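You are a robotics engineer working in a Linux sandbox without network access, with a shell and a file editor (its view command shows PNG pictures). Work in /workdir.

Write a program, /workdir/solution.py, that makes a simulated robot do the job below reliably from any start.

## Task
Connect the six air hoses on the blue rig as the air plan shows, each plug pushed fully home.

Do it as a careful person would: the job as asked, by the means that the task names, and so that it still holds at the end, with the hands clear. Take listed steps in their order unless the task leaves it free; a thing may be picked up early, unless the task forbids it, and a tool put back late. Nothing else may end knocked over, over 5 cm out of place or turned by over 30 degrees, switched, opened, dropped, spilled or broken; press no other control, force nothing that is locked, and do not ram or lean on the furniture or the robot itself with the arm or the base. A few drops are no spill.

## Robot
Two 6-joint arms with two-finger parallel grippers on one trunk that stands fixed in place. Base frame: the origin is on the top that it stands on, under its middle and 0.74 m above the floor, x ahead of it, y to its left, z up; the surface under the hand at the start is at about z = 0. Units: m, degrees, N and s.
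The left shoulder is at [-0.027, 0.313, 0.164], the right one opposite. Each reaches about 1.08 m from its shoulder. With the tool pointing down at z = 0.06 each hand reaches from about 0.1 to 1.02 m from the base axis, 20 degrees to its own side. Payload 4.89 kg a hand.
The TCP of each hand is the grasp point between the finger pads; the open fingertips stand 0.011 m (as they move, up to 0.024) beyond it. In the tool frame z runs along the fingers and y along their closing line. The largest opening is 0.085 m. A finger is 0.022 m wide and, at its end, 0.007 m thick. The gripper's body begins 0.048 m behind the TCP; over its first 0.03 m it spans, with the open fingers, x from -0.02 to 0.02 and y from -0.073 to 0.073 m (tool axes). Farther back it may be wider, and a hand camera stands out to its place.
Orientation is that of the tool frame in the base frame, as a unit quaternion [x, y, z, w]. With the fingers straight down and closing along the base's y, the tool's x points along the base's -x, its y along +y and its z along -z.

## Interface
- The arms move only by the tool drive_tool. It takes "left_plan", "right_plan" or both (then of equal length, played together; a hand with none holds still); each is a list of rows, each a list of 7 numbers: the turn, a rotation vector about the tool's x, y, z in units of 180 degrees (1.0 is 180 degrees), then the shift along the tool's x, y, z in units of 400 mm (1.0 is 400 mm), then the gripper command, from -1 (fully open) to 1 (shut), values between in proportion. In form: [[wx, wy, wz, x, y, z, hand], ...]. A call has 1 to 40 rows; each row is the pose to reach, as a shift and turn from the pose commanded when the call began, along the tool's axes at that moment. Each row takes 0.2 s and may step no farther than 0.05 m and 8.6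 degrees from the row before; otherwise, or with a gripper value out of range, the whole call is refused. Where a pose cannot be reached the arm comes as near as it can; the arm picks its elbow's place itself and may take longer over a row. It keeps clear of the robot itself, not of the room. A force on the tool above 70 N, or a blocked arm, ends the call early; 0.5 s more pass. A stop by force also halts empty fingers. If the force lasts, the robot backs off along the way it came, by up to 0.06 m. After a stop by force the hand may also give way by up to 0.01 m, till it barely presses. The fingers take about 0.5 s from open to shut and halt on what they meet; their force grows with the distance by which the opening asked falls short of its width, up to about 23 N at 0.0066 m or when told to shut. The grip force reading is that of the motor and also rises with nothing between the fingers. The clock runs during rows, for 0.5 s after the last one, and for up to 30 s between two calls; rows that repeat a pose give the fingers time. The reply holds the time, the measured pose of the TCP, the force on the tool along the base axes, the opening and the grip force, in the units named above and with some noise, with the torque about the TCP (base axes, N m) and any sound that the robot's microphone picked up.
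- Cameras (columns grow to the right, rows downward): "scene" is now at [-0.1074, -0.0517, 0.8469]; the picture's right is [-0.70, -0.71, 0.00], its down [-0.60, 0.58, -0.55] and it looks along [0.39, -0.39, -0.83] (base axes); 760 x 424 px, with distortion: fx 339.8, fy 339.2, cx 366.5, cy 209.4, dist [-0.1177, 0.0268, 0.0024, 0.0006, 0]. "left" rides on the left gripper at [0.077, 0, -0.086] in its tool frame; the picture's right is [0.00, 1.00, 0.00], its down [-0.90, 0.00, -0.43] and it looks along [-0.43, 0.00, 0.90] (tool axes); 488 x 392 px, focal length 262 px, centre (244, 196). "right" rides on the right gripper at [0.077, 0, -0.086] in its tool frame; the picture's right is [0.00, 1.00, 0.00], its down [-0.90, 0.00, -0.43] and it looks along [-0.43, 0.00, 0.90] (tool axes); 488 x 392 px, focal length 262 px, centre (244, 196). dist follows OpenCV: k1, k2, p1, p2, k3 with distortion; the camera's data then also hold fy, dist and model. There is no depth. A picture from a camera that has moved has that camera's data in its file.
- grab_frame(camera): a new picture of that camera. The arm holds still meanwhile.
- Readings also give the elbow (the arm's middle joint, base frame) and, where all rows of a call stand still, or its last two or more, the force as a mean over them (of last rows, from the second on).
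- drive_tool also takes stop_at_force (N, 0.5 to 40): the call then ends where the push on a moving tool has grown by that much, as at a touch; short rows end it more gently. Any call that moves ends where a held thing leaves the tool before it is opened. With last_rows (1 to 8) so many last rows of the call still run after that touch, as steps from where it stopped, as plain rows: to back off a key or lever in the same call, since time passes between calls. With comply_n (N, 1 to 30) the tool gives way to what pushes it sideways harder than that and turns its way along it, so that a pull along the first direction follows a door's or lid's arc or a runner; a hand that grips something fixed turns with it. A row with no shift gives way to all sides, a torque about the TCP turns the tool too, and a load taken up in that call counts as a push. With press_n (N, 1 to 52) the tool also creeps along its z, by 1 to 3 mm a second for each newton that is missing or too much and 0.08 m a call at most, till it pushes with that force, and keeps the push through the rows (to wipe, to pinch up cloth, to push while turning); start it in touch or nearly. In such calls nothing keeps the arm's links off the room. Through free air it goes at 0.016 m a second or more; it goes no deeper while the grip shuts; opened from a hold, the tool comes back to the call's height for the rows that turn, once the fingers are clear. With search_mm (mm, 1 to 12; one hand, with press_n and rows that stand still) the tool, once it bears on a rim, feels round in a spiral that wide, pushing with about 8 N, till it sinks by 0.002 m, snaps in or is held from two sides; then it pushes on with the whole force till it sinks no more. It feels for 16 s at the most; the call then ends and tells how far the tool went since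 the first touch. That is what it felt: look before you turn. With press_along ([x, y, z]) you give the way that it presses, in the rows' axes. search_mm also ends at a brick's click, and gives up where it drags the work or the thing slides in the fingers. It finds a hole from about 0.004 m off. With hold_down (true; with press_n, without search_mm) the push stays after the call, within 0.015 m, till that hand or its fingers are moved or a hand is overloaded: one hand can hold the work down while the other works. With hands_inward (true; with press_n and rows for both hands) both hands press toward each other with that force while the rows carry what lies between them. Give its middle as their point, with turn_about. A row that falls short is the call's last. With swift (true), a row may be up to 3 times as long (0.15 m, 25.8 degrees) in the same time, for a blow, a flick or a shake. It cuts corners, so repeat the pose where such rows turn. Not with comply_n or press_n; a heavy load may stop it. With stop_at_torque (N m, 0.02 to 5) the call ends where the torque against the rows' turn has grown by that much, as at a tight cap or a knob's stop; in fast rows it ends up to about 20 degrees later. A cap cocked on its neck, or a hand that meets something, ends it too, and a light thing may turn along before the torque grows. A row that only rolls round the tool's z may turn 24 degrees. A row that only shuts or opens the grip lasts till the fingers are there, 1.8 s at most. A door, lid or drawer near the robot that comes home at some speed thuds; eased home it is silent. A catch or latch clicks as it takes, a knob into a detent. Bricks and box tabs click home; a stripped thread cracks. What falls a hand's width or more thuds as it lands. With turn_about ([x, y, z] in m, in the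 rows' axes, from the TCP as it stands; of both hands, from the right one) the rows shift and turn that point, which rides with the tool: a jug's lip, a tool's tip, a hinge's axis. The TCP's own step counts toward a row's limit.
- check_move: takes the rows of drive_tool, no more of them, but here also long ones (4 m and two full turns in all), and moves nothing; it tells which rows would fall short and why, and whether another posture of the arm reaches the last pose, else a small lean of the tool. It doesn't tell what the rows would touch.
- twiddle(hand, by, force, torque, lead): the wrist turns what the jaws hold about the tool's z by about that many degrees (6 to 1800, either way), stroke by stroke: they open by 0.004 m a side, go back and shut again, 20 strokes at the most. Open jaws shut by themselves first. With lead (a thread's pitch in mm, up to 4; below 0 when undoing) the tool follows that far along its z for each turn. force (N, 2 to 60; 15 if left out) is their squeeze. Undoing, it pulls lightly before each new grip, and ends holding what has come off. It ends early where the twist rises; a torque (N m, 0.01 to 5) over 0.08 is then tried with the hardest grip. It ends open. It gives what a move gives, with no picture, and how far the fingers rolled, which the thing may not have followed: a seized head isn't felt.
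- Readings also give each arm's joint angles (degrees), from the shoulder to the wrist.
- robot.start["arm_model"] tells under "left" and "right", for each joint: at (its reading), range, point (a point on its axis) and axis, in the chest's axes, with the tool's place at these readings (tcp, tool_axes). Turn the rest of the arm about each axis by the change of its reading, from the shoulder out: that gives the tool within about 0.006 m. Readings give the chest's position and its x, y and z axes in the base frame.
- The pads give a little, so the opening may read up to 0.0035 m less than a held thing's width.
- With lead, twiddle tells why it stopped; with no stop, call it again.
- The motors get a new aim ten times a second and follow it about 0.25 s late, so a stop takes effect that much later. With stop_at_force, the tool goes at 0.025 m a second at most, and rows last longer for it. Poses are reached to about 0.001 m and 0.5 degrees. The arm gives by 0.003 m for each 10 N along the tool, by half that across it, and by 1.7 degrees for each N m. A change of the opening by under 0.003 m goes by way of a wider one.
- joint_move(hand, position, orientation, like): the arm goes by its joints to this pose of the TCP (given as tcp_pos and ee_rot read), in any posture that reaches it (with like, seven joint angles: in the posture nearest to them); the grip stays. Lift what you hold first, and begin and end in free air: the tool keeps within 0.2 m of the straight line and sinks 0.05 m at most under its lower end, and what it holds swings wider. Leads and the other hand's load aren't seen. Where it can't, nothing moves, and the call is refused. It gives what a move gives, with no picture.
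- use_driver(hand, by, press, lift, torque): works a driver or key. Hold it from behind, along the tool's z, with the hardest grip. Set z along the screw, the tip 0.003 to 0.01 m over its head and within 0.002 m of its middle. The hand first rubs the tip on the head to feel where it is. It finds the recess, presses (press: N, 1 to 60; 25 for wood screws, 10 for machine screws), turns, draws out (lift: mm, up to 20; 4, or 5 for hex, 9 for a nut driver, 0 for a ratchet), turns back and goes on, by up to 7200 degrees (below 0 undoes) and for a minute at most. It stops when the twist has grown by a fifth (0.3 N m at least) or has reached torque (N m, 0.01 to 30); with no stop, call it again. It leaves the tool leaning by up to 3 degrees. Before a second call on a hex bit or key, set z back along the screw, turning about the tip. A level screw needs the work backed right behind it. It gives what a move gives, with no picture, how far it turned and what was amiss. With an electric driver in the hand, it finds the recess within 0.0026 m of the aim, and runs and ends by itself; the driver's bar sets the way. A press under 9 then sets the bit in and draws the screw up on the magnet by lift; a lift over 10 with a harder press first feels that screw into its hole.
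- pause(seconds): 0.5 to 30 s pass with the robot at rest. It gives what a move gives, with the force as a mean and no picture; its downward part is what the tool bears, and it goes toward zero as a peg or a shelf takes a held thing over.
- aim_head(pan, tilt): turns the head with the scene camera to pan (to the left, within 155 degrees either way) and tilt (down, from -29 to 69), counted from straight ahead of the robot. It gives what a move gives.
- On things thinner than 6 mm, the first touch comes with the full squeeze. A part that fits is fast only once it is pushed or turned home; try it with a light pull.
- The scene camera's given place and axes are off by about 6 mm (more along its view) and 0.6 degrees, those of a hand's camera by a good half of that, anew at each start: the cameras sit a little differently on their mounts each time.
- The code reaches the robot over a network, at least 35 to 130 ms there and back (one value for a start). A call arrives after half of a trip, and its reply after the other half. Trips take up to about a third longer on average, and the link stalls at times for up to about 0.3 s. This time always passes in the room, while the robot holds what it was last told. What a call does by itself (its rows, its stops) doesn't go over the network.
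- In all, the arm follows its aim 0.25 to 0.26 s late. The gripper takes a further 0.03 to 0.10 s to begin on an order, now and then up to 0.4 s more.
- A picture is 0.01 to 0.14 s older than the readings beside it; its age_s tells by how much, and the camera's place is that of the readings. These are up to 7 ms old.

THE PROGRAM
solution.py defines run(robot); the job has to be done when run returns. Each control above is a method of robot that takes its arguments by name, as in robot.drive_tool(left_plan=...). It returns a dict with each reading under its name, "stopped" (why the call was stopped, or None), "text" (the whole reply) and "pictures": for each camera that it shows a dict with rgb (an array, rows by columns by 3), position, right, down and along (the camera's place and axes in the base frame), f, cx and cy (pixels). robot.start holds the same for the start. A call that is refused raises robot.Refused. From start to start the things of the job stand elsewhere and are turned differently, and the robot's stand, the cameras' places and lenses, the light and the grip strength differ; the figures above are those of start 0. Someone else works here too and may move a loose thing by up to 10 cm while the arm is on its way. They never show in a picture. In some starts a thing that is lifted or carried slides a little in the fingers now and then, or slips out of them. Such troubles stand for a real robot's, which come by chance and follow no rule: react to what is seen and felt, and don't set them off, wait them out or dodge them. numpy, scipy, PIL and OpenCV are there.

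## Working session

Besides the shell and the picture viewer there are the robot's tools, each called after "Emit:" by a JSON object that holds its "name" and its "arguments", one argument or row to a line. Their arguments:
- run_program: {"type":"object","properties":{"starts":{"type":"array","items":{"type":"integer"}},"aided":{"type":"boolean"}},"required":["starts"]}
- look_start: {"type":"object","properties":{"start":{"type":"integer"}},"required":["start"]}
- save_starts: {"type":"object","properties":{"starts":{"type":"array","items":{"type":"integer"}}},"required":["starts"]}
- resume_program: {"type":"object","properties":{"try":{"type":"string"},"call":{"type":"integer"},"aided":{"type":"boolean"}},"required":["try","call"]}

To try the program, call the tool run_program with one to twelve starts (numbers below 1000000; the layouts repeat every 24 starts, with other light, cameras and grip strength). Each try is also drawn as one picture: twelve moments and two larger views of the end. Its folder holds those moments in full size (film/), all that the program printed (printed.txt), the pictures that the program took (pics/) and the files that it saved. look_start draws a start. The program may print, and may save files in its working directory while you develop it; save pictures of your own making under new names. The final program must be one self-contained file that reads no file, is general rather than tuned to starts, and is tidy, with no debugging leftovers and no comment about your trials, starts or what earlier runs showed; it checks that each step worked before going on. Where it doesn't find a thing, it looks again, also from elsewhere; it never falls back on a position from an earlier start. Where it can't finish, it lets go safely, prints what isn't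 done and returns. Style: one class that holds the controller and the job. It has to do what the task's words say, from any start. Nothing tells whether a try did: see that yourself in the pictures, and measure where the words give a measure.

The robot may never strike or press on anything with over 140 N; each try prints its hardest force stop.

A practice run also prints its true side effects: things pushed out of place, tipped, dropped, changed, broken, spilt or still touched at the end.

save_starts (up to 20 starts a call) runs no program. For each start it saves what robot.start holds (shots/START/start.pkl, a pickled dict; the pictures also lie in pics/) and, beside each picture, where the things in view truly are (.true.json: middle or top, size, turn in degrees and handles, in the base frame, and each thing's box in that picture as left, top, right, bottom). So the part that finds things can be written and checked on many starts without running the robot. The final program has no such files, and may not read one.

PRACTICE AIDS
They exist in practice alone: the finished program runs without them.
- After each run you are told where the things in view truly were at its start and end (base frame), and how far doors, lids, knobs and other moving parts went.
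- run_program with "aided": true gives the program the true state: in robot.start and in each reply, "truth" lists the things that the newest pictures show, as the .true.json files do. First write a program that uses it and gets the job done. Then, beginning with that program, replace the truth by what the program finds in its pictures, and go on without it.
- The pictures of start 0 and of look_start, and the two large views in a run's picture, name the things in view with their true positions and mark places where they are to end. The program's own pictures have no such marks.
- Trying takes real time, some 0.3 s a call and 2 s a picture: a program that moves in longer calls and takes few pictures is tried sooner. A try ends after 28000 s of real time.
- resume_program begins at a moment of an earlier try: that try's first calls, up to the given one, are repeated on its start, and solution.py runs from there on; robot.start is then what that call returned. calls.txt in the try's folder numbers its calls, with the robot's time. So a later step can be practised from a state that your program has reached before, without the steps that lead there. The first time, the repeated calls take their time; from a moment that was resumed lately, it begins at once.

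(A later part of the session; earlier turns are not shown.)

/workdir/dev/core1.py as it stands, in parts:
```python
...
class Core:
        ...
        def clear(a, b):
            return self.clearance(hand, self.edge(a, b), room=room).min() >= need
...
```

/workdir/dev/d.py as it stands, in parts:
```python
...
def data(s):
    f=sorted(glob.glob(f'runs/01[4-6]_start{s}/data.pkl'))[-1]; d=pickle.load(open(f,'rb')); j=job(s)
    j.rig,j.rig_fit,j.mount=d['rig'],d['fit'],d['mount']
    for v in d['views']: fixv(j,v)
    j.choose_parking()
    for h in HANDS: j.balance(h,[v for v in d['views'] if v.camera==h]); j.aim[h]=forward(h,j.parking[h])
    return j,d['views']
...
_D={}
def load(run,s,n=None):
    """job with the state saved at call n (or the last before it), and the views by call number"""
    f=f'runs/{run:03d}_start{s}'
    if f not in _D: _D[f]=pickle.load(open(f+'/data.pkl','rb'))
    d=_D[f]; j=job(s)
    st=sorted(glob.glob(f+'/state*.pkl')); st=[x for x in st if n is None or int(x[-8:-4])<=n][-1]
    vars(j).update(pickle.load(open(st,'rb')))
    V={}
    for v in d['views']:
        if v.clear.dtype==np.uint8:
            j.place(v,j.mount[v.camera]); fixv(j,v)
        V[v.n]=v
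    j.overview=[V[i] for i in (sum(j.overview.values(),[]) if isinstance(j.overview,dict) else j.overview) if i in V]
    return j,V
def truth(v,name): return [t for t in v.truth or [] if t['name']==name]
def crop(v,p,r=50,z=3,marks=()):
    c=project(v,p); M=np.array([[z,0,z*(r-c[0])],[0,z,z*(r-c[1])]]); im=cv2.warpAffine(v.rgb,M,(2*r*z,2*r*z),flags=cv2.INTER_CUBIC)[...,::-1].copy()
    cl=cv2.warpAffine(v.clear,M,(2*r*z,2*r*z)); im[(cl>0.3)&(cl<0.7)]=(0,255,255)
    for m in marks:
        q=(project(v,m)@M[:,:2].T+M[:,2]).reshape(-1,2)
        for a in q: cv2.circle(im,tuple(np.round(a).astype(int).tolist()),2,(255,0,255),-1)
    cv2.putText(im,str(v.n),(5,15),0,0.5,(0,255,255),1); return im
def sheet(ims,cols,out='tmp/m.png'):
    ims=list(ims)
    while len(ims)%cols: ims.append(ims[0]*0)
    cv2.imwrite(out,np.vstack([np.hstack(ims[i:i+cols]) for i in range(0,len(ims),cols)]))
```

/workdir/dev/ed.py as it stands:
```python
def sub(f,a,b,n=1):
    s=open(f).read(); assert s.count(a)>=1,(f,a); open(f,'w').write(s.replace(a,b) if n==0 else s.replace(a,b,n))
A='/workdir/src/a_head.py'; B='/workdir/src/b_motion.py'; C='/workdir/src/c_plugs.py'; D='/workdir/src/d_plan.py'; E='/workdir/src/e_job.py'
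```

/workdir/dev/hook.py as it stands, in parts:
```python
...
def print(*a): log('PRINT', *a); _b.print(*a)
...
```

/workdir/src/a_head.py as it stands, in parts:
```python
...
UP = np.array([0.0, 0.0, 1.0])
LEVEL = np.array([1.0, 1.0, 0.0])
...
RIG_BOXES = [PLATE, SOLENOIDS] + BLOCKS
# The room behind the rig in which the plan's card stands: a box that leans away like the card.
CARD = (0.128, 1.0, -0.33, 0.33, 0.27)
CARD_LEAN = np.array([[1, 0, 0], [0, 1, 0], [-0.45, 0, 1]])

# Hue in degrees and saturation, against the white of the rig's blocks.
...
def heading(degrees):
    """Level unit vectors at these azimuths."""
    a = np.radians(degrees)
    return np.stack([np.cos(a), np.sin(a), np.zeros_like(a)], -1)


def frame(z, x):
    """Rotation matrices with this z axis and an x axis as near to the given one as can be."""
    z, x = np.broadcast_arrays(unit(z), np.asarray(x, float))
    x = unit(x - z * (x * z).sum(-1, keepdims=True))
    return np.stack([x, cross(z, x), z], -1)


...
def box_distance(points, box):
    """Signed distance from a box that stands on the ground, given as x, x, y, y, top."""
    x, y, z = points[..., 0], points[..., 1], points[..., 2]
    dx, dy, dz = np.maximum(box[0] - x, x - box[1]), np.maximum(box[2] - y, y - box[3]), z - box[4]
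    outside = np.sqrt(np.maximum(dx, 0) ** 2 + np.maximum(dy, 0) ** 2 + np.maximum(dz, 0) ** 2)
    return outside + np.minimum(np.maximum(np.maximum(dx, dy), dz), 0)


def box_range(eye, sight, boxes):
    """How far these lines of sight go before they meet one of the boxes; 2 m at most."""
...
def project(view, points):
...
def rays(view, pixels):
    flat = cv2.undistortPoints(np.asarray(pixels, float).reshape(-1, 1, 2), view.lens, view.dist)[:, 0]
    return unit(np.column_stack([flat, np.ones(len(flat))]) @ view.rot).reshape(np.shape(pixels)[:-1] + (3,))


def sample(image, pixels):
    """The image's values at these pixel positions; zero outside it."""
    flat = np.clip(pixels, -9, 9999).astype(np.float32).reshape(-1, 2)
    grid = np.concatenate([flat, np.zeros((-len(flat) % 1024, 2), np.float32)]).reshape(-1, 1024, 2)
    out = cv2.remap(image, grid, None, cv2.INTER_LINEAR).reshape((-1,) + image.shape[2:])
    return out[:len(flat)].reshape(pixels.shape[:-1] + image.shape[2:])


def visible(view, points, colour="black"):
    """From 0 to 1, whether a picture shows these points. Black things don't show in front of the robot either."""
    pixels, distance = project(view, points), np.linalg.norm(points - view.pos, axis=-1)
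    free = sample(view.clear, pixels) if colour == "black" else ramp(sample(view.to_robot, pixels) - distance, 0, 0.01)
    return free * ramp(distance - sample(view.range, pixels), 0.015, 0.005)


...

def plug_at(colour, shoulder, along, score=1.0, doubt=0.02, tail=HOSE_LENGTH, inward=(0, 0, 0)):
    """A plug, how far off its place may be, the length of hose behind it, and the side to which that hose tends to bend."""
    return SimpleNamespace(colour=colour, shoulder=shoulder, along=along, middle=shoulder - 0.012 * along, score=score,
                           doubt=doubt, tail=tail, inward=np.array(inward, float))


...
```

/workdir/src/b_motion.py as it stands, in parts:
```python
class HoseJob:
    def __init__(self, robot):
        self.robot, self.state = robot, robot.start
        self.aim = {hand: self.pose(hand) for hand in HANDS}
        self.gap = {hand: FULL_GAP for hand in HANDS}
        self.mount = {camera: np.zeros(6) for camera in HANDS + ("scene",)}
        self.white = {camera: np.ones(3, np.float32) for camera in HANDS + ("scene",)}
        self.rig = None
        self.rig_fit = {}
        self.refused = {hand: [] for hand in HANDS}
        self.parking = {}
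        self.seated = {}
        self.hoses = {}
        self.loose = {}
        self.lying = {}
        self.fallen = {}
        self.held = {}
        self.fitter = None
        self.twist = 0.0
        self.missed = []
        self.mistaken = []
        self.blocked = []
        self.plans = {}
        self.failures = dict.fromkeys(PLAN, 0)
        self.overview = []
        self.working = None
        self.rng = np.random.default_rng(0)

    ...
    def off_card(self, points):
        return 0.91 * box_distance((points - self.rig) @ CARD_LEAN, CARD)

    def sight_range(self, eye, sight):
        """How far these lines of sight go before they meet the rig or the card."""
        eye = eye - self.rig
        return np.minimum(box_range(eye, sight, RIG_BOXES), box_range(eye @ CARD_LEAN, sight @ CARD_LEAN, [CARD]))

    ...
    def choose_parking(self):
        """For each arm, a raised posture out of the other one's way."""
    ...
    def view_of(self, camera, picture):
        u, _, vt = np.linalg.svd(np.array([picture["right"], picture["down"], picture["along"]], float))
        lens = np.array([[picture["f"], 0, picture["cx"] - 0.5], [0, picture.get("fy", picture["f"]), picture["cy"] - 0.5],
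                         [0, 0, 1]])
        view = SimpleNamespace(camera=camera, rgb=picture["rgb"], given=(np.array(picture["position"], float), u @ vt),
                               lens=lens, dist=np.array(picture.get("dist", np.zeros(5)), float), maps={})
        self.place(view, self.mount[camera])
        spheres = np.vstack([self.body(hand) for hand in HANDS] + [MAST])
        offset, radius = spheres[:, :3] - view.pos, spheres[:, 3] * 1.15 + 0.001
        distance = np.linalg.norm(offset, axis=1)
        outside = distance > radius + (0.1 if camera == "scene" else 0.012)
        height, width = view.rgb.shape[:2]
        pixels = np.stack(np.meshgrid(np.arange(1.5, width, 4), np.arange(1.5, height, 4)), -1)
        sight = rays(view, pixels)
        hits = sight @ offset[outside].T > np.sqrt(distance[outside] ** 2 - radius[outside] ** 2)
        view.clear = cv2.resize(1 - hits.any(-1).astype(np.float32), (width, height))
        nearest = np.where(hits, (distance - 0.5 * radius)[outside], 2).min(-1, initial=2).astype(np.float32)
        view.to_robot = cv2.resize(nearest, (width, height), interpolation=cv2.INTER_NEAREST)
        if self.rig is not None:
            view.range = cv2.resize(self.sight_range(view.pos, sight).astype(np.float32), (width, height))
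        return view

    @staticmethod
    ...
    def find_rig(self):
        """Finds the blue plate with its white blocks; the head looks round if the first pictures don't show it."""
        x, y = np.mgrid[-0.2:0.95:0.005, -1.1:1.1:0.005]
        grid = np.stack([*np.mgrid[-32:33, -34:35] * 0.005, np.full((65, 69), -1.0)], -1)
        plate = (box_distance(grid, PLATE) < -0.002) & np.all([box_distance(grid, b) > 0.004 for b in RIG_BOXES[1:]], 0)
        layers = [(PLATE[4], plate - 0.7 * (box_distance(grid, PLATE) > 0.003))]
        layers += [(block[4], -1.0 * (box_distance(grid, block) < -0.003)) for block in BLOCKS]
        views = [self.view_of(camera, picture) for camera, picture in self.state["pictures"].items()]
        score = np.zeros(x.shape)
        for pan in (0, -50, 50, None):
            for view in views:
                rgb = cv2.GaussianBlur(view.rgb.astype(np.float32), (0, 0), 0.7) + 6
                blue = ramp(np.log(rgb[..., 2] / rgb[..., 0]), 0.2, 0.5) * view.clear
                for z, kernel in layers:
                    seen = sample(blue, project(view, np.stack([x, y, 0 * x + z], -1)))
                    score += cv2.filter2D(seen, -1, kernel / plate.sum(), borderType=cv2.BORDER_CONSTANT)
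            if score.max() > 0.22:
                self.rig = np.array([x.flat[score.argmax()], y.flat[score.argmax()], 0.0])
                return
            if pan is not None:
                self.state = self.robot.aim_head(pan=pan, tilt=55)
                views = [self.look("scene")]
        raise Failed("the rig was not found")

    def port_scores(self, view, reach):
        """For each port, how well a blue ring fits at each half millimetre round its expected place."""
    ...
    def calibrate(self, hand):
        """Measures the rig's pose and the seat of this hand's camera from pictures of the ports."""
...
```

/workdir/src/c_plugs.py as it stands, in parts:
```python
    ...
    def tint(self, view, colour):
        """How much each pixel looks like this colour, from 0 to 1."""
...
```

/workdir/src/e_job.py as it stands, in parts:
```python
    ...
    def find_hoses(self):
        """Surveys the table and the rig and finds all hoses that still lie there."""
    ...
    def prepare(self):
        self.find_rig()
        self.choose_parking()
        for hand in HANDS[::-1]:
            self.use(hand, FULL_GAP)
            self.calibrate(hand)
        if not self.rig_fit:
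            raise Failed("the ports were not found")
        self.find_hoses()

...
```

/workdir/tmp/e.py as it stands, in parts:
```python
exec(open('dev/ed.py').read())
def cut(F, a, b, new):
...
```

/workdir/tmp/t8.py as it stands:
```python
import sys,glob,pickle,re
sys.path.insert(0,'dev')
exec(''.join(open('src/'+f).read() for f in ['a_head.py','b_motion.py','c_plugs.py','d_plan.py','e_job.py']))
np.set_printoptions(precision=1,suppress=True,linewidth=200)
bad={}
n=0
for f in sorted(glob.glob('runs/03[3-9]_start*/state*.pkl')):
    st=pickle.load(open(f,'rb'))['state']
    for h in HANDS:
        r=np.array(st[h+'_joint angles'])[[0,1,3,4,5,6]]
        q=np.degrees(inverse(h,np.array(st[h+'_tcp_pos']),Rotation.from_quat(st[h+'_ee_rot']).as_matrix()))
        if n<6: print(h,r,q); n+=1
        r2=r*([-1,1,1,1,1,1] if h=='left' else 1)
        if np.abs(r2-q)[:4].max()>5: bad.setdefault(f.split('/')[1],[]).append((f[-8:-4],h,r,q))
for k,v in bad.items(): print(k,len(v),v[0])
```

```bash
cd /workdir; sed -i "s/r2=r\*.*/r2=r/; s/if n<6.*/pass/" tmp/t8.py; python3 tmp/t8.py | cut -c1-200; grep -h -A1 "^SHORT" runs/03[4-9]_start*/log.txt | grep -v "^--" | paste - - | grep -v "^$" > tmp/shorts.txt; for d in runs/03[4-9]_start*; do [ $d = runs/039_start9 ] || grep -A1 "^SHORT" $d/log.txt | grep -v "^--" | paste - - | sed "s/.*(row [0-9]*: //; s/; short by.*\]\t/ /" | head -3 | sed "s|^|$(basename $d) |"; done | cut -c1-190
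```

```text
039_start9 8 ('0129', 'left', array([-54.1, -87.8, 103.4,  52.5,  61.8, -44.7]), array([ 67.4, -34.6, 111.9,  87.6, 134.2,  62.9]))
034_start12 the arm would meet the robot's body    right [  64.   -6.  149.   98.  147. -135.] [ 0.054  0.068  0.023  0.242  0.011  0.129  0.151  0.062  0.047 -0.002  0.089]
034_start13 the arm would meet the robot's body    right [  93.   -4.  155.  181.  148. -123.] [ 0.156  0.123  0.04   0.231  0.06   0.084  0.29   0.021  0.042 -0.018  0.945]
034_start13 the arm would meet the robot's body    left [ 84. -32. 150. 133. 156.  76.] [ 0.212  0.22   0.086  0.113  0.421  0.365  0.277  0.053  0.039 -0.003  0.945]
034_start13 the arm would meet the robot's body    left [ 84. -32. 150. 132. 156.  76.] [ 0.213  0.22   0.085  0.113  0.421  0.364  0.277  0.055  0.039 -0.002  0.945]
034_start21 the arm would meet the robot's body    left [ 61. -36. 108. 123. 157.  64.] [0.538 0.676 0.125 0.095 0.429 0.643 0.553 0.229 0.036 0.02  0.759]
035_start13 the arm would meet the robot's body    left [ 115.  -40.   88.   73.  150. -108.] [0.666 0.662 0.095 0.167 0.4   0.455 0.356 0.097 0.029 0.028 0.945]
035_start13 the arm would meet the robot's body    left [ 116.  -50.  106.   81.  148. -115.] [ 0.566  0.558  0.157  0.169  0.373  0.46   0.356  0.065  0.035 -0.01   0.945]
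035_start13 the arm would meet the robot's body    left [ 116.  -50.  106.   81.  148. -115.] [ 0.566  0.558  0.157  0.169  0.373  0.46   0.356  0.065  0.035 -0.01   0.945]
035_start17 the arm would meet the robot's body    right [ -79.  -29.  159.  113.   39. -115.] [ 0.08   0.017  0.126  0.109  0.287  0.221  0.086 -0.002  0.175  0.018  0.015]
035_start17 the arm would meet the robot's body    right [ -79.  -29.  159.  113.   39. -115.] [ 0.08   0.017  0.126  0.109  0.287  0.221  0.086 -0.002  0.175 -0.015  0.015]
035_start21 the arm would meet the robot's body    left [  86.  -26.  121.  129.  146. -109.] [0.423 0.49  0.025 0.121 0.551 0.54  0.504 0.039 0.055 0.    0.512]
035_start21 the arm would meet the robot's body    left [  91.  -27.  119.  127.  146. -122.] [0.441 0.51  0.035 0.159 0.57  0.529 0.54  0.042 0.053 0.001 0.533]
035_start21 the arm would meet the robot's body    left [  91.  -27.  119.  127.  146. -122.] [0.44  0.51  0.035 0.159 0.57  0.529 0.54  0.041 0.053 0.    0.533]
035_start3 the arm would meet the robot's body    right [ 25. -14. 119.  63. 150.  37.] [0.266 0.206 0.154 0.35  0.352 0.04  0.241 0.042 0.033 0.048 0.189]
035_start3 the arm would meet the robot's body    left [103. -30. 132. 111. 149.  82.] [ 0.299  0.46   0.038  0.249  0.569  0.559  0.529  0.019  0.049 -0.01   0.505]
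035_start3 the arm would meet the robot's body    left [108. -29. 130. 104. 151.  88.] [0.302 0.474 0.034 0.265 0.554 0.561 0.548 0.023 0.045 0.003 0.52 ]
035_start4 the arm would meet the robot's body    left [ 47. -50. 134. 119. 117.  35.] [ 0.339  0.285  0.156  0.084  0.371  0.414  0.275  0.031  0.096 -0.007  0.334]
035_start4 the arm would meet the robot's body    left [ 47. -50. 133. 118. 117.  35.] [ 0.34   0.286  0.155  0.083  0.371  0.413  0.276  0.031  0.096 -0.009  0.334]
035_start4 the arm would meet the robot's body    left [ 47. -50. 133. 118. 117.  35.] [ 0.34   0.285  0.155  0.083  0.371  0.413  0.276  0.031  0.096 -0.009  0.334]
035_start6 the arm would meet the robot's body    left [  88.  -31.  127.  131.  146. -129.] [ 0.397  0.482  0.054  0.152  0.553  0.558  0.507  0.028  0.053 -0.019  0.515]
035_start6 the arm would meet the robot's body    left [  88.  -31.  127.  131.  146. -129.] [ 0.397  0.482  0.054  0.152  0.553  0.558  0.507  0.028  0.053 -0.019  0.515]
035_start6 the arm would meet the robot's body    left [  88.  -31.  127.  131.  146. -129.] [ 0.397  0.482  0.054  0.152  0.553  0.558  0.507  0.028  0.053 -0.019  0.515]
037_start0 the arm would meet the robot's body    right [ 111.  -33.   99.   97.  147. -118.] [0.59  0.627 0.036 0.249 0.323 0.077 0.42  0.076 0.043 0.008 0.945]
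038_start12 the arm would meet the robot's body    right [  69.   49.   62.   90.   80. -114.] [ 0.014  0.137 -0.012 -0.005  0.061  0.143  0.089  0.141  0.135 -0.021  0.945]
039_start1 the arm would meet the robot's body    left [ 92. -27. 116. 191. 150.  84.] [0.457 0.651 0.039 0.19  0.578 0.579 0.57  0.048 0.033 0.045 0.945]
039_start2 the arm would meet the other arm    left [ 45.  23. 114. 179.  27. -28.] [ 0.178  0.257  0.121  0.008  0.303  0.54   0.262  0.189  0.172 -0.017  0.391]
```

```bash
cd /workdir; cat dev/x2.py; python3 - <<'E'
import json,glob
for s in (0,3,8,12):
    for f in glob.glob(f'shots/{s}/pics/*.true.json'):
        d=json.load(open(f))
        for t in (d if isinstance(d,list) else d.get('things',[])):
            if 'plan' in t['name']: print(s,{k:v for k,v in t.items() if k not in('box',)}); break
E
```

```text
class Done(BaseException): pass
def hooked(s):
    for v in VIEWS:
        for t in v.truth or []:
            if t['name'].endswith('air hose'):
                P = np.array(t['corners'])[2:] - s.rig
                if ((P[:, 0] > 0.12) & (np.abs(P[:, 1]) < 0.34) & (P[:, 2] > 0.011)).any(): return t['name'].split()[0], P.mean(0) + s.rig
_next = HoseJob.next_hose
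def next_hose(s):
    if len(s.seated) >= 4 and not s.held: raise Done
    if not hasattr(s, 'hk'): s.hk = hooked(s)
    return s.hk[0] if not s.connected(s.hk[0]) else _next(s)
HoseJob.next_hose = next_hose
_choose = HoseJob.choose_pick
def choose_pick(s, hands, colour, views):
    if colour in s.lying and not hasattr(s, 'dragged'):
        h = s.lying[colour]; h.plugs = sorted(h.plugs, key=lambda p: abs(p.shoulder[1] - s.rig[1]))[:1]
    return _choose(s, hands, colour, views)
HoseJob.choose_pick = choose_pick
_lift = HoseJob.lift
def lift(s, hold):
    if not hasattr(s, 'dragged'):
        s.dragged = True; hand = hold.hand; c = s.hk[1]; side = np.sign(c[1] - s.rig[1]); o = OTHER[hand]
        try: v = s.look_at(o, np.array([c, c + (0, -side * 0.1, 0)]), (0.3, 0.4, 0.5), (30, 45, 60, 75), lambda back, _: 2 * back[:, 1] * side, 0.08)
        except Failed: v = None
        cam = o if v is not None else hand
        def tr(tag):
            st = s.state; v = s.look(cam); s.state = st
            log('X', tag, 'pic', v.n, 'tcp', (s.aim[hand][0] - s.rig).round(3), 'F', st.get(hand + '_mean force', st[hand + '_contact_force']), [(np.array(t['corners']) - s.rig).round(3).tolist() for t in v.truth or [] if t['name'] == hold.plug.colour + ' air hose'],
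                [(np.array(t['centre']) - s.rig).round(3).tolist() + [t['yaw'], t['tilt']] for t in v.truth or [] if 'plan' in t['name']])
        tr('start')
        s.shift(hand, 0.015 * UP, stop_at_force=8, hold=3); tr('up')
        for k in range(7):
            s.shift(hand, np.array([0.003 * k, side * 0.03, 0.002]), stop_at_force=8, hold=3); tr('out%d' % k)
        s.park(o)
    return _lift(s, hold)
HoseJob.lift = lift
def run(robot):
    import traceback
    robot = Spy(robot); j = HoseJob(robot)
    try:
        j.run()
    except BaseException: log(traceback.format_exc())
    finally: dump(j)
    log('done %.0f s' % (_time.time() - robot.t0), j.seated)
12 {'name': 'air plan', 'centre': [0.448, 0.059, 0.133], 'size': [0.42, 0.193, 0.265], 'yaw': -89.0, 'tilt': 0, 'foot_top_z': [0.0, 0.266]}
12 {'name': 'air plan', 'centre': [0.448, 0.059, 0.133], 'size': [0.42, 0.193, 0.265], 'yaw': -89.0, 'tilt': 0, 'foot_top_z': [0.0, 0.266]}
12 {'name': 'air plan', 'centre': [0.448, 0.059, 0.133], 'size': [0.42, 0.193, 0.265], 'yaw': -89.0, 'tilt': 0, 'foot_top_z': [0.0, 0.266]}
```

```bash
cd /workdir; cat > tmp/t9.py <<'E'
exec(open('dev/d.py').read())
for run,s,c in ((38,0,'blue'),(38,3,'black'),(38,8,'blue'),(38,12,'red')):
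    j,V=load(run,s,90)
    print(s,'rig',j.rig)
    done=set()
    for n,v in V.items():
        for t in v.truth or []:
            if t['name'] not in done and (t['name']=='air plan' or t['name']==c+' air hose'):
                done.add(t['name']); print('  ',n,{k:x for k,x in t.items() if k not in ('box',)})
E
python3 tmp/t9.py | cut -c1-700
```

```text
0 rig [ 0.3546 -0.5611  0.    ]
   3 {'name': 'blue air hose', 'centre': [0.415, -0.853, 0.008], 'corners': [[0.334, -0.836, 0.007], [0.339, -0.878, 0.007], [0.479, -0.864, 0.015], [0.477, -0.831, 0.01]], 'top_z': 0.015}
3 rig [ 0.3536 -0.3599  0.    ]
   3 {'name': 'black air hose', 'centre': [0.48, -0.146, 0.007], 'corners': [[0.402, -0.123, 0.007], [0.403, -0.169, 0.007], [0.54, -0.162, 0.015], [0.547, -0.128, 0.012]], 'top_z': 0.015}
8 rig [ 0.3044 -0.0101  0.    ]
   3 {'name': 'blue air hose', 'centre': [0.427, -0.286, 0.007], 'corners': [[0.348, -0.272, 0.007], [0.351, -0.32, 0.007], [0.489, -0.294, 0.016], [0.488, -0.26, 0.012]], 'top_z': 0.017}
   59 {'name': 'air plan', 'centre': [0.542, -0.07, 0.133], 'size': [0.42, 0.193, 0.265], 'yaw': -90.0, 'tilt': 0, 'foot_top_z': [0.0, 0.266]}
12 rig [ 0.2045 -0.0094  0.    ]
   3 {'name': 'red air hose', 'centre': [0.288, 0.265, 0.009], 'corners': [[0.208, 0.279, 0.009], [0.211, 0.238, 0.007], [0.359, 0.26, 0.006], [0.356, 0.282, 0.015]], 'top_z': 0.017}
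   7 {'name': 'air plan', 'centre': [0.448, 0.059, 0.133], 'size': [0.42, 0.193, 0.265], 'yaw': -89.0, 'tilt': 0, 'foot_top_z': [0.0, 0.266]}
```

```bash
cd /workdir; cat > tmp/t9.py <<'E'
exec(open('dev/d.py').read())
ims=[]
for run,s,c,p in ((38,0,'blue',(0.49,-0.85,0.01)),(38,3,'black',(0.53,-0.145,0.01)),(38,8,'blue',(0.48,-0.277,0.01)),(38,12,'red',(0.35,0.27,0.01))):
    j,V=load(run,s,90); p=np.array(p)
    n0=min(int(x[-8:-4]) for x in glob.glob(f'runs/{run:03d}_start{s}/state*.pkl'))
    vs=[v for n,v in V.items() if n<=n0+8 and visible(v,p+(-0.04,0,0),'blue')>0.5 and 30<project(v,p)[0]<460 and 30<project(v,p)[1]<360]
    vs=sorted(vs,key=lambda v:np.linalg.norm(v.pos-p))[:3]
    print(s,[(v.n,(v.pos-p).round(2)) for v in vs])
    row=[crop(v,p,r=70,z=3) for v in vs]
    while len(row)<3: row.append(np.zeros((420,420,3),np.uint8))
    ims+=row
sheet(ims,3)
E
python3 tmp/t9.py | cut -c1-700
```

```text
0 [(42, array([-0.13,  0.  ,  0.2 ])), (44, array([-0.16, -0.15,  0.15])), (32, array([-0.06, -0.09,  0.38]))]
3 [(42, array([-0.14,  0.02,  0.19])), (44, array([-0.16, -0.12,  0.14])), (46, array([-0.32,  0.03,  0.13]))]
8 [(42, array([-0.13, -0.01,  0.19])), (44, array([-0.16,  0.11,  0.14])), (29, array([-0.17, -0.04,  0.38]))]
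12 [(45, array([-0.12, -0.05,  0.19])), (22, array([-0.14, -0.02,  0.35])), (26, array([-0.21, -0.01,  0.35]))]
```

View /workdir/tmp/m.png

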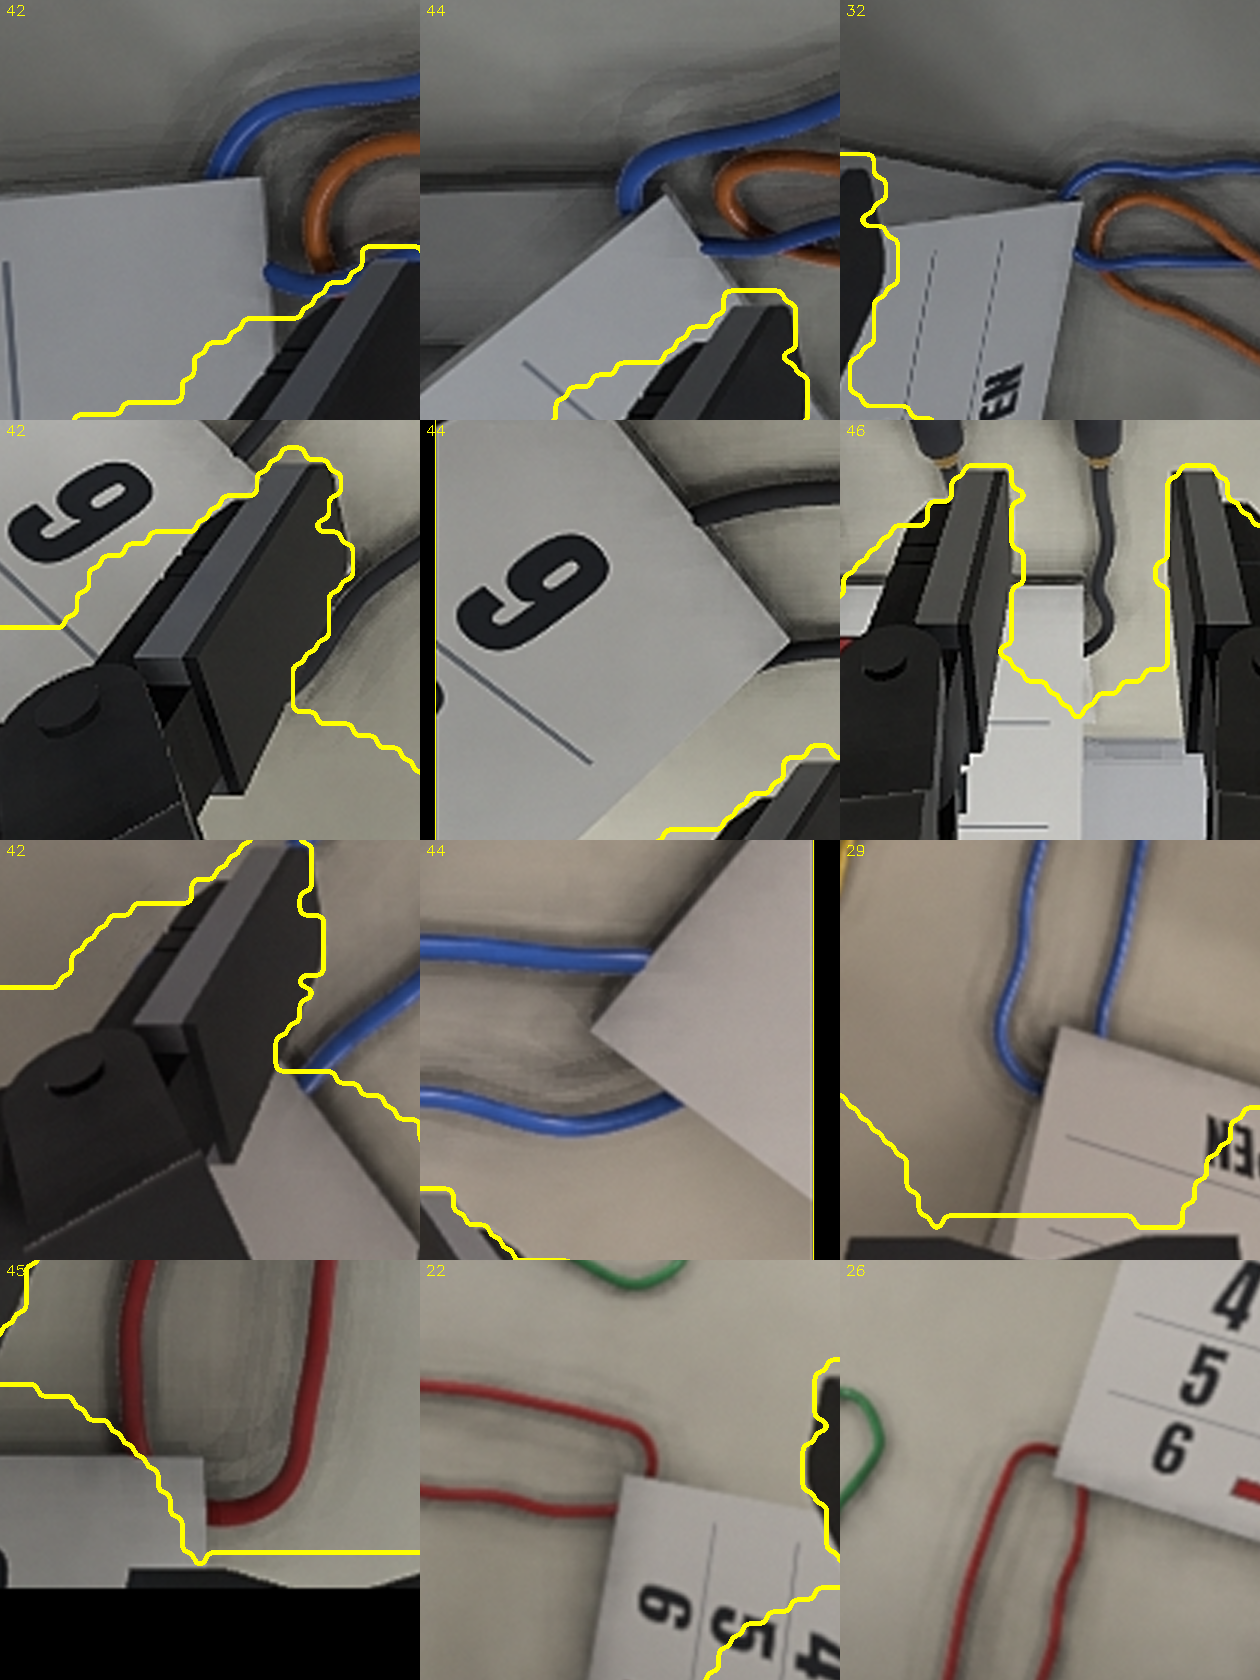

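```bash
cd /workdir; cat > tmp/t9.py <<'E'
exec(open('dev/d.py').read())
ims=[]
def face(x,y,yaw,top=0.12):
    P=np.array([(0,-.21,0.003),(0,.21,0.003),(top,.21,.265),(top,-.21,.265),(0.193,-.21,0),(0.193,.21,0)])
    return (P-(0.0965,0,0))@frame(UP,heading(yaw)).T+(x,y,0)
for run,s,c in ((38,8,(0.542,-0.07,0)),(38,12,(0.448,0.059,1))):
    j,V=load(run,s,90); P=face(*c)
    n0=min(int(x[-8:-4]) for x in glob.glob(f'runs/{run:03d}_start{s}/state*.pkl'))
    vs=[v for n,v in V.items() if n<=n0]
    sc=lambda v: sum((0<p[0]<488)and(0<p[1]<392) for p in project(v,P))+sum((0<p[0]<488)and(0<p[1]<392) for p in project(v,P[2:4]))
    vs=sorted(vs,key=sc)[::-1][:3]
    for v in vs:
        im=v.rgb[...,::-1].copy()
        for a,b in ((0,1),(1,2),(2,3),(3,0),(0,4),(1,5),(4,5)):
            for p in project(v,np.linspace(P[a],P[b],12)): cv2.circle(im,tuple(np.round(p).astype(int).tolist()),1,(0,0,255),-1)
        cv2.putText(im,str(v.n),(5,15),0,0.5,(0,255,255),1); ims.append(im)
sheet(ims,3)
E
python3 tmp/t9.py | cut -c1-700
```

```text
(no output)
```

View /workdir/tmp/m.png

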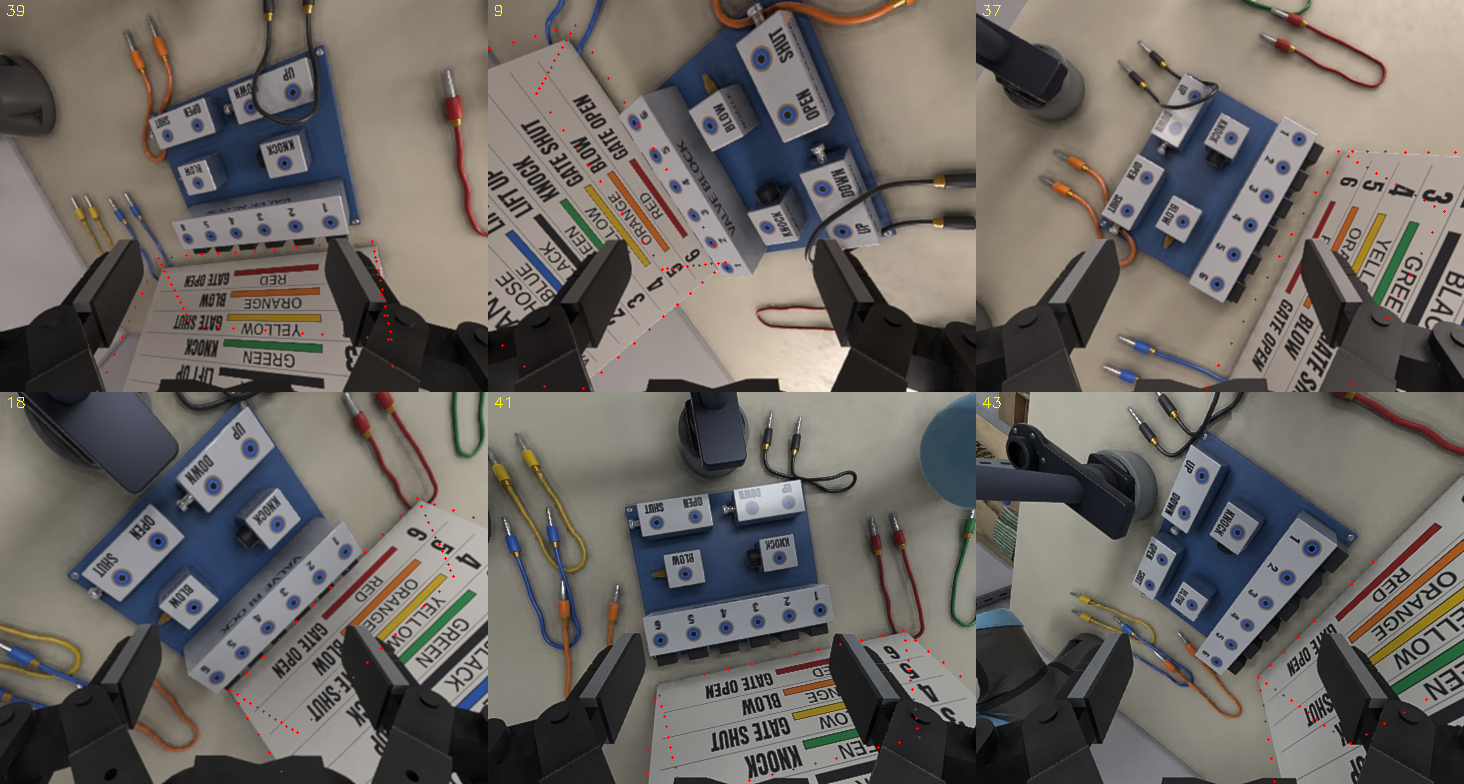

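```bash
cd /workdir; cat > tmp/t9.py <<'E'
exec(open('dev/d.py').read())
def pts(c,lean,x0,u,w):
    P=np.stack([x0+w*np.sin(lean)-0.0965,-u,w*np.cos(lean)],-1)
    return P@frame(UP,heading(c[2])).T+(c[0],c[1],0)
u,w=np.meshgrid(np.arange(-0.24,0.24,0.001),np.arange(0.33,-0.02,-0.001))
ims=[]
for run,s,c in ((38,8,(0.542,-0.07,0)),(38,12,(0.448,0.059,1))):
    j,V=load(run,s,90)
    n0=min(int(x[-8:-4]) for x in glob.glob(f'runs/{run:03d}_start{s}/state*.pkl'))
    vs=[v for n,v in V.items() if n<=n0]
    def stack(lean,x0):
        P=pts(c,np.radians(lean),x0,u,w); I=[];W=[]
        for v in vs:
            px=project(v,P); front=((P-v.pos)@v.rot[2]>0.05)
            g=sample(v.rgb.astype(np.float32),px); wt=sample(v.clear,px)*front>0.95
            if wt.mean()>0.1: I.append(g/np.median(g[wt],0)); W.append(wt)
        I,W=np.array(I),np.array(W)[...,None]; m=(I*W).sum(0)/(W.sum(0)+1e-6)
        return m,((np.abs(I-m)*W)[:,60:330,50:430].sum()/W[:,60:330,50:430].sum())
    res={(l,x0):stack(l,x0)[1] for l in (24,27,30,33,36,39) for x0 in (-0.004,0,0.004)}
    b=min(res,key=res.get); print(s,b,{k:round(float(x),3) for k,x in res.items()})
    ims.append(np.clip(stack(*b)[0]*170,0,255).astype(np.uint8)[...,::-1])
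sheet(ims,2)
E
python3 tmp/t9.py | cut -c1-700
```

```text
8 (33, 0.004) {(24, -0.004): 0.456, (24, 0): 0.446, (24, 0.004): 0.426, (27, -0.004): 0.441, (27, 0): 0.418, (27, 0.004): 0.382, (30, -0.004): 0.408, (30, 0): 0.37, (30, 0.004): 0.312, (33, -0.004): 0.35, (33, 0): 0.289, (33, 0.004): 0.256, (36, -0.004): 0.306, (36, 0): 0.287, (36, 0.004): 0.29, (39, -0.004): 0.319, (39, 0): 0.313, (39, 0.004): 0.326}
12 (30, -0.004) {(24, -0.004): 0.366, (24, 0): 0.316, (24, 0.004): 0.32, (27, -0.004): 0.316, (27, 0): 0.285, (27, 0.004): 0.325, (30, -0.004): 0.261, (30, 0): 0.327, (30, 0.004): 0.38, (33, -0.004): 0.325, (33, 0): 0.381, (33, 0.004): 0.42, (36, -0.004): 0.378, (36, 0): 0.416, (36, 0.004): 0.446, (39, -0.004): 0.413, (39, 0): 0.441, (39, 0.004): 0.467}
```

View /workdir/tmp/m.png

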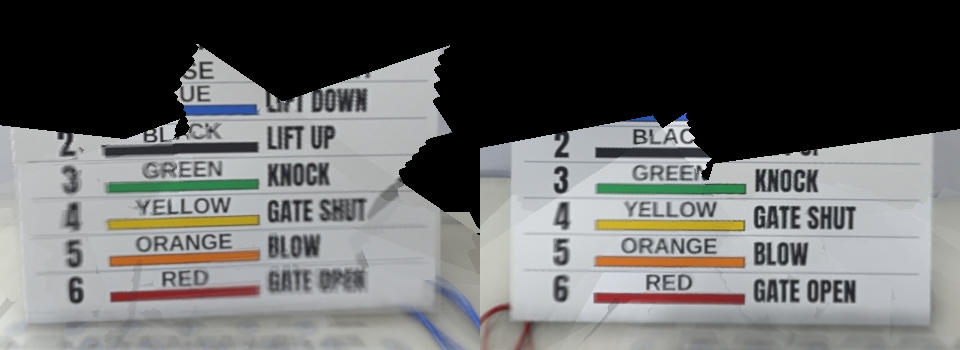

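```bash
cd /workdir; cp -r src dev/src_v39; cat dev/ed.py; cat > tmp/e1.py <<'E'
exec(open('dev/ed.py').read())
sub(A,'''# The room behind the rig in which the plan's card stands: a box that leans away like the card.
CARD = (0.128, 1.0, -0.33, 0.33, 0.27)
CARD_LEAN = np.array([[1, 0, 0], [0, 1, 0], [-0.45, 0, 1]])
''','''# The plan's card, from the middle of its front edge: it leans back, and has coloured bars at these places up its face.
CARD_SIDE, CARD_TOP = 0.21, 0.266
CARD_SLOPE = np.array([0.5, 0, 0.75 ** 0.5])
CARD_SHEAR = np.array([[1, 0, 0], [0, 1, 0], [-CARD_SLOPE[0] / CARD_SLOPE[2], 0, 1]])
CARD_BARS = {"red": 0.031, "orange": 0.068, "yellow": 0.105, "green": 0.142}
BAR_ENDS = (-0.025, 0.125)
''')
sub(A,'''def plug_at(colour,''','''def card_at(place, yaw, doubt):
    """The plan's card, with the room that it may take up as a box that leans like it."""
    axes = frame(UP, heading(yaw))
    return SimpleNamespace(place=place, axes=axes, doubt=doubt, to_box=axes @ CARD_SHEAR,
                           box=(-0.004 - 0.1 * doubt, 1.0, -CARD_SIDE - doubt, CARD_SIDE + doubt, CARD_TOP + 0.004))


def plug_at(colour,''')
sub(B,'''        self.rig = None
''','''        self.rig = None
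        self.card = None
''')
sub(B,'''        return 0.91 * box_distance((points - self.rig) @ CARD_LEAN, CARD)''','''        return CARD_SLOPE[2] * box_distance((points - self.card.place) @ self.card.to_box, self.card.box)''')
sub(B,'''        eye = eye - self.rig
        return np.minimum(box_range(eye, sight, RIG_BOXES), box_range(eye @ CARD_LEAN, sight @ CARD_LEAN, [CARD]))''','''        card = box_range((eye - self.card.place) @ self.card.to_box, sight @ self.card.to_box, [self.card.box])
        return np.minimum(box_range(eye - self.rig, sight, RIG_BOXES), card)''')
sub(B,'''y.flat[score.argmax()], 0.0])
''','''y.flat[score.argmax()], 0.0])
                self.card = card_at(self.rig + (0.135, 0, 0), 0.0, 0.12)
''')
sub(B,'''        if self.rig is not None:
            view.range = cv2.resize(self.sight_range(view.pos, sight).astype(np.float32), (width, height))
        return view
''','''        if self.card:
            self.note_range(view)
        return view

    def note_range(self, view):
        """Records for each pixel how far away the rig or the card is."""
        ranges = self.sight_range(view.pos, rays(view, coarse_pixels(view)))
        view.range = cv2.resize(ranges.astype(np.float32), view.clear.shape[::-1])
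''')
sub(B,'''        pixels = np.stack(np.meshgrid(np.arange(1.5, width, 4), np.arange(1.5, height, 4)), -1)
        sight = rays(view, pixels)
''','''        sight = rays(view, coarse_pixels(view))
''')
sub(A,'''def sample(image''','''def coarse_pixels(view):
    height, width = view.rgb.shape[:2]
    return np.stack(np.meshgrid(np.arange(1.5, width, 4), np.arange(1.5, height, 4)), -1)


def sample(image''')
open('src/b_motion.py','a').write('''
    def find_card(self, views):
        """Measures where the plan's card stands, by its coloured bars. Says whether they were found."""
        low, high = BAR_ENDS
        spots = np.array([(0, y, 0) + rise * CARD_SLOPE for rise in (-0.003, 0.003)
                          for y in (low + 0.003, low + 0.02, high - 0.02, high - 0.003, low - 0.003, high + 0.003)])
        signs = np.tile([1, 1, 1, 1, -1, -1], 2) / 8
        best = np.r_[self.rig[:2] + (0.14, 0), 0]
        for reach, counts in (((0.036, 0.14, 8), (19, 36, 9)), ((0.005, 0.01, 2.4), (11, 11, 13))):
            poses = best + np.array(list(product(*[np.linspace(-r, r, count) for r, count in zip(reach, counts)])))
            scores, axes = 0, frame(UP, heading(poses[:, 2]))
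            for colour, rise in CARD_BARS.items():
                points = poses[:, None] * LEVEL + (spots + rise * CARD_SLOPE) @ axes.transpose(0, 2, 1)
                total, weights = 0, 0.5
                for view in views:
                    pixels = project(view, points)
                    seen = sample(view.clear, pixels)
                    total, weights = total + seen * sample(self.tint(view, colour), pixels), weights + seen
                scores = scores + (total / weights) @ signs / len(CARD_BARS)
            best = poses[scores.argmax()]
        if scores.max() > 0.35:
            self.card = card_at(best * LEVEL, best[2], 0.004)
            for view in views:
                self.note_range(view)
        return scores.max()
''')
sub(E,'''            self.calibrate(hand)
''','''            views += self.calibrate(hand)
''')
sub(E,'''        self.choose_parking()
''','''        self.choose_parking()
        views = []
''')
sub(E,'''not found")
        self.find_hoses()''','''not found")
        self.find_card(views)
        self.find_hoses()''')
E
python3 tmp/e1.py
python3 - <<'E'
s=open('dev/d.py').read()
s=s.replace("    vars(j).update(pickle.load(open(st,'rb')))\n","    vars(j).update(pickle.load(open(st,'rb')))\n    if j.card is None: j.card=card_at(j.rig+(0.135,0,0),0.0,0.12)\n")
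s=s.replace("d['rig'],d['fit'],d['mount']\n","d['rig'],d['fit'],d['mount']; j.card=card_at(j.rig+(0.135,0,0),0.0,0.12)\n")
open('dev/d.py','w').write(s)
E
cat > tmp/t9.py <<'E'
exec(open('dev/d.py').read())
for run,s in [(38,0),(38,3),(38,8),(38,12),(39,1),(39,2),(39,4),(39,9)]+[(35,s) for s in (6,7,13,14,17,21)]:
    j,V=load(run,s,90); _D.clear()
    n0=min(int(x[-8:-4]) for x in glob.glob(f'runs/{run:03d}_start{s}/state*.pkl'))
    j,V=load(run,s,n0)
    ov=[v.n for v in j.overview]; vs=[v for n,v in V.items() if n<min(ov)]
    t=time.time(); sc=j.find_card(vs); T=[t_ for v in V.values() if v.n<=n0 for t_ in truth(v,'air plan')][:1]
    c=j.card; a=((c.place-j.rig).round(3), np.degrees(np.arctan2(c.axes[1,0],c.axes[0,0])).round(1)); t=time.time()-t
    sc2=j.find_card(j.overview); c=j.card
    print(s,len(vs),'%.2f'%sc,*a,'|','%.2f'%sc2,(c.place-j.rig).round(3), np.degrees(np.arctan2(c.axes[1,0],c.axes[0,0])).round(1),[((np.array(x['centre'])-j.rig).round(3),x['yaw']) for x in T],'%.0fs'%t)
    out=[]
    for col,h in j.lying.items():
        P=(h.line-c.place)@c.axes; d=np.minimum(P[:,0],CARD_SIDE-np.abs(P[:,1])); 
        if d.max()>-0.02: out.append((col,round(d.max(),3),P[d.argmax()].round(3).tolist(),h.seen.mean().round(2)))
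    print('    ',out); _D.clear()
E
python3 tmp/t9.py | cut -c1-300
```

```text
def sub(f,a,b,n=1):
    s=open(f).read(); assert s.count(a)>=1,(f,a); open(f,'w').write(s.replace(a,b) if n==0 else s.replace(a,b,n))
A='/workdir/src/a_head.py'; B='/workdir/src/b_motion.py'; C='/workdir/src/c_plugs.py'; D='/workdir/src/d_plan.py'; E='/workdir/src/e_job.py'
0 8 0.56 [ 0.145 -0.092 -0.   ] -6.4 | 0.55 [ 0.142 -0.088 -0.   ] -6.4 [] 1s
     [('orange', np.float64(-0.009), [-0.009, -0.19, 0.003], np.float64(0.81)), ('blue', np.float64(-0.002), [-0.002, -0.185, 0.024], np.float64(0.51))]
3 8 0.79 [0.14  0.018 0.   ] 0.8 | 0.70 [0.14 0.02 0.  ] 0.4 [] 1s
     [('black', np.float64(0.017), [0.017, 0.192, 0.083], np.float64(0.28))]
8 8 0.84 [ 0.153 -0.056  0.   ] 2.4 | 0.70 [ 0.153 -0.056  0.   ] 2.4 [] 1s
     [('blue', np.float64(-0.012), [-0.012, -0.195, 0.026], np.float64(0.39))]
12 8 0.68 [0.143 0.066 0.   ] 0.4 | 0.62 [0.143 0.068 0.   ] 0.8 [(array([0.244, 0.068, 0.133]), -89.0)] 1s
     []
1 8 0.72 [ 0.148  0.036 -0.   ] -1.6 | 0.73 [ 0.149  0.036 -0.   ] -1.2 [] 1s
     []
2 8 0.80 [ 0.13   0.016 -0.   ] -2.0 | 0.60 [ 0.129  0.014 -0.   ] -2.0 [] 1s
     [('orange', np.float64(0.002), [0.002, -0.196, 0.003], np.float64(0.83)), ('red', np.float64(-0.009), [-0.009, 0.197, 0.003], np.float64(0.78))]
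4 8 0.79 [ 0.157  0.016 -0.   ] -2.0 | 0.66 [ 0.158  0.016 -0.   ] -1.6 [] 1s
     [('orange', np.float64(-0.012), [-0.012, -0.22, 0.009], np.float64(0.86))]
9 8 0.63 [ 0.157  0.05  -0.   ] -1.6 | 0.75 [ 0.158  0.048 -0.   ] -0.8 [] 1s
     [('black', np.float64(-0.013), [-0.013, 0.185, 0.029], np.float64(0.31))]
6 8 0.58 [0.127 0.072 0.   ] 0.4 | 0.77 [0.128 0.072 0.   ] 2.0 [(array([0.227, 0.075, 0.133]), -88.0)] 1s
     [('green', np.float64(0.0), [0.059, 0.21, 0.003], np.float64(0.56))]
7 8 0.82 [ 0.15  -0.032 -0.   ] -3.2 | 0.69 [ 0.15  -0.032 -0.   ] -3.2 [] 1s
     []
13 8 0.77 [0.131 0.014 0.   ] 2.8 | 0.75 [0.131 0.016 0.   ] 2.4 [] 1s
     [('blue', np.float64(-0.006), [-0.006, -0.216, 0.003], np.float64(0.76))]
14 8 0.81 [0.125 0.052 0.   ] 1.6 | 0.76 [0.126 0.05  0.   ] 2.0 [] 1s
     [('red', np.float64(-0.003), [0.004, 0.213, 0.005], np.float64(0.73))]
17 8 0.74 [ 0.158 -0.01   0.   ] 0.8 | 0.50 [ 0.158 -0.01   0.   ] 0.8 [] 1s
     []
21 8 0.65 [ 0.144  0.08  -0.   ] -0.4 | 0.77 [ 0.144  0.08  -0.   ] -0.8 [] 1s
     [('black', np.float64(-0.007), [-0.007, 0.105, 0.02], np.float64(0.66))]
```

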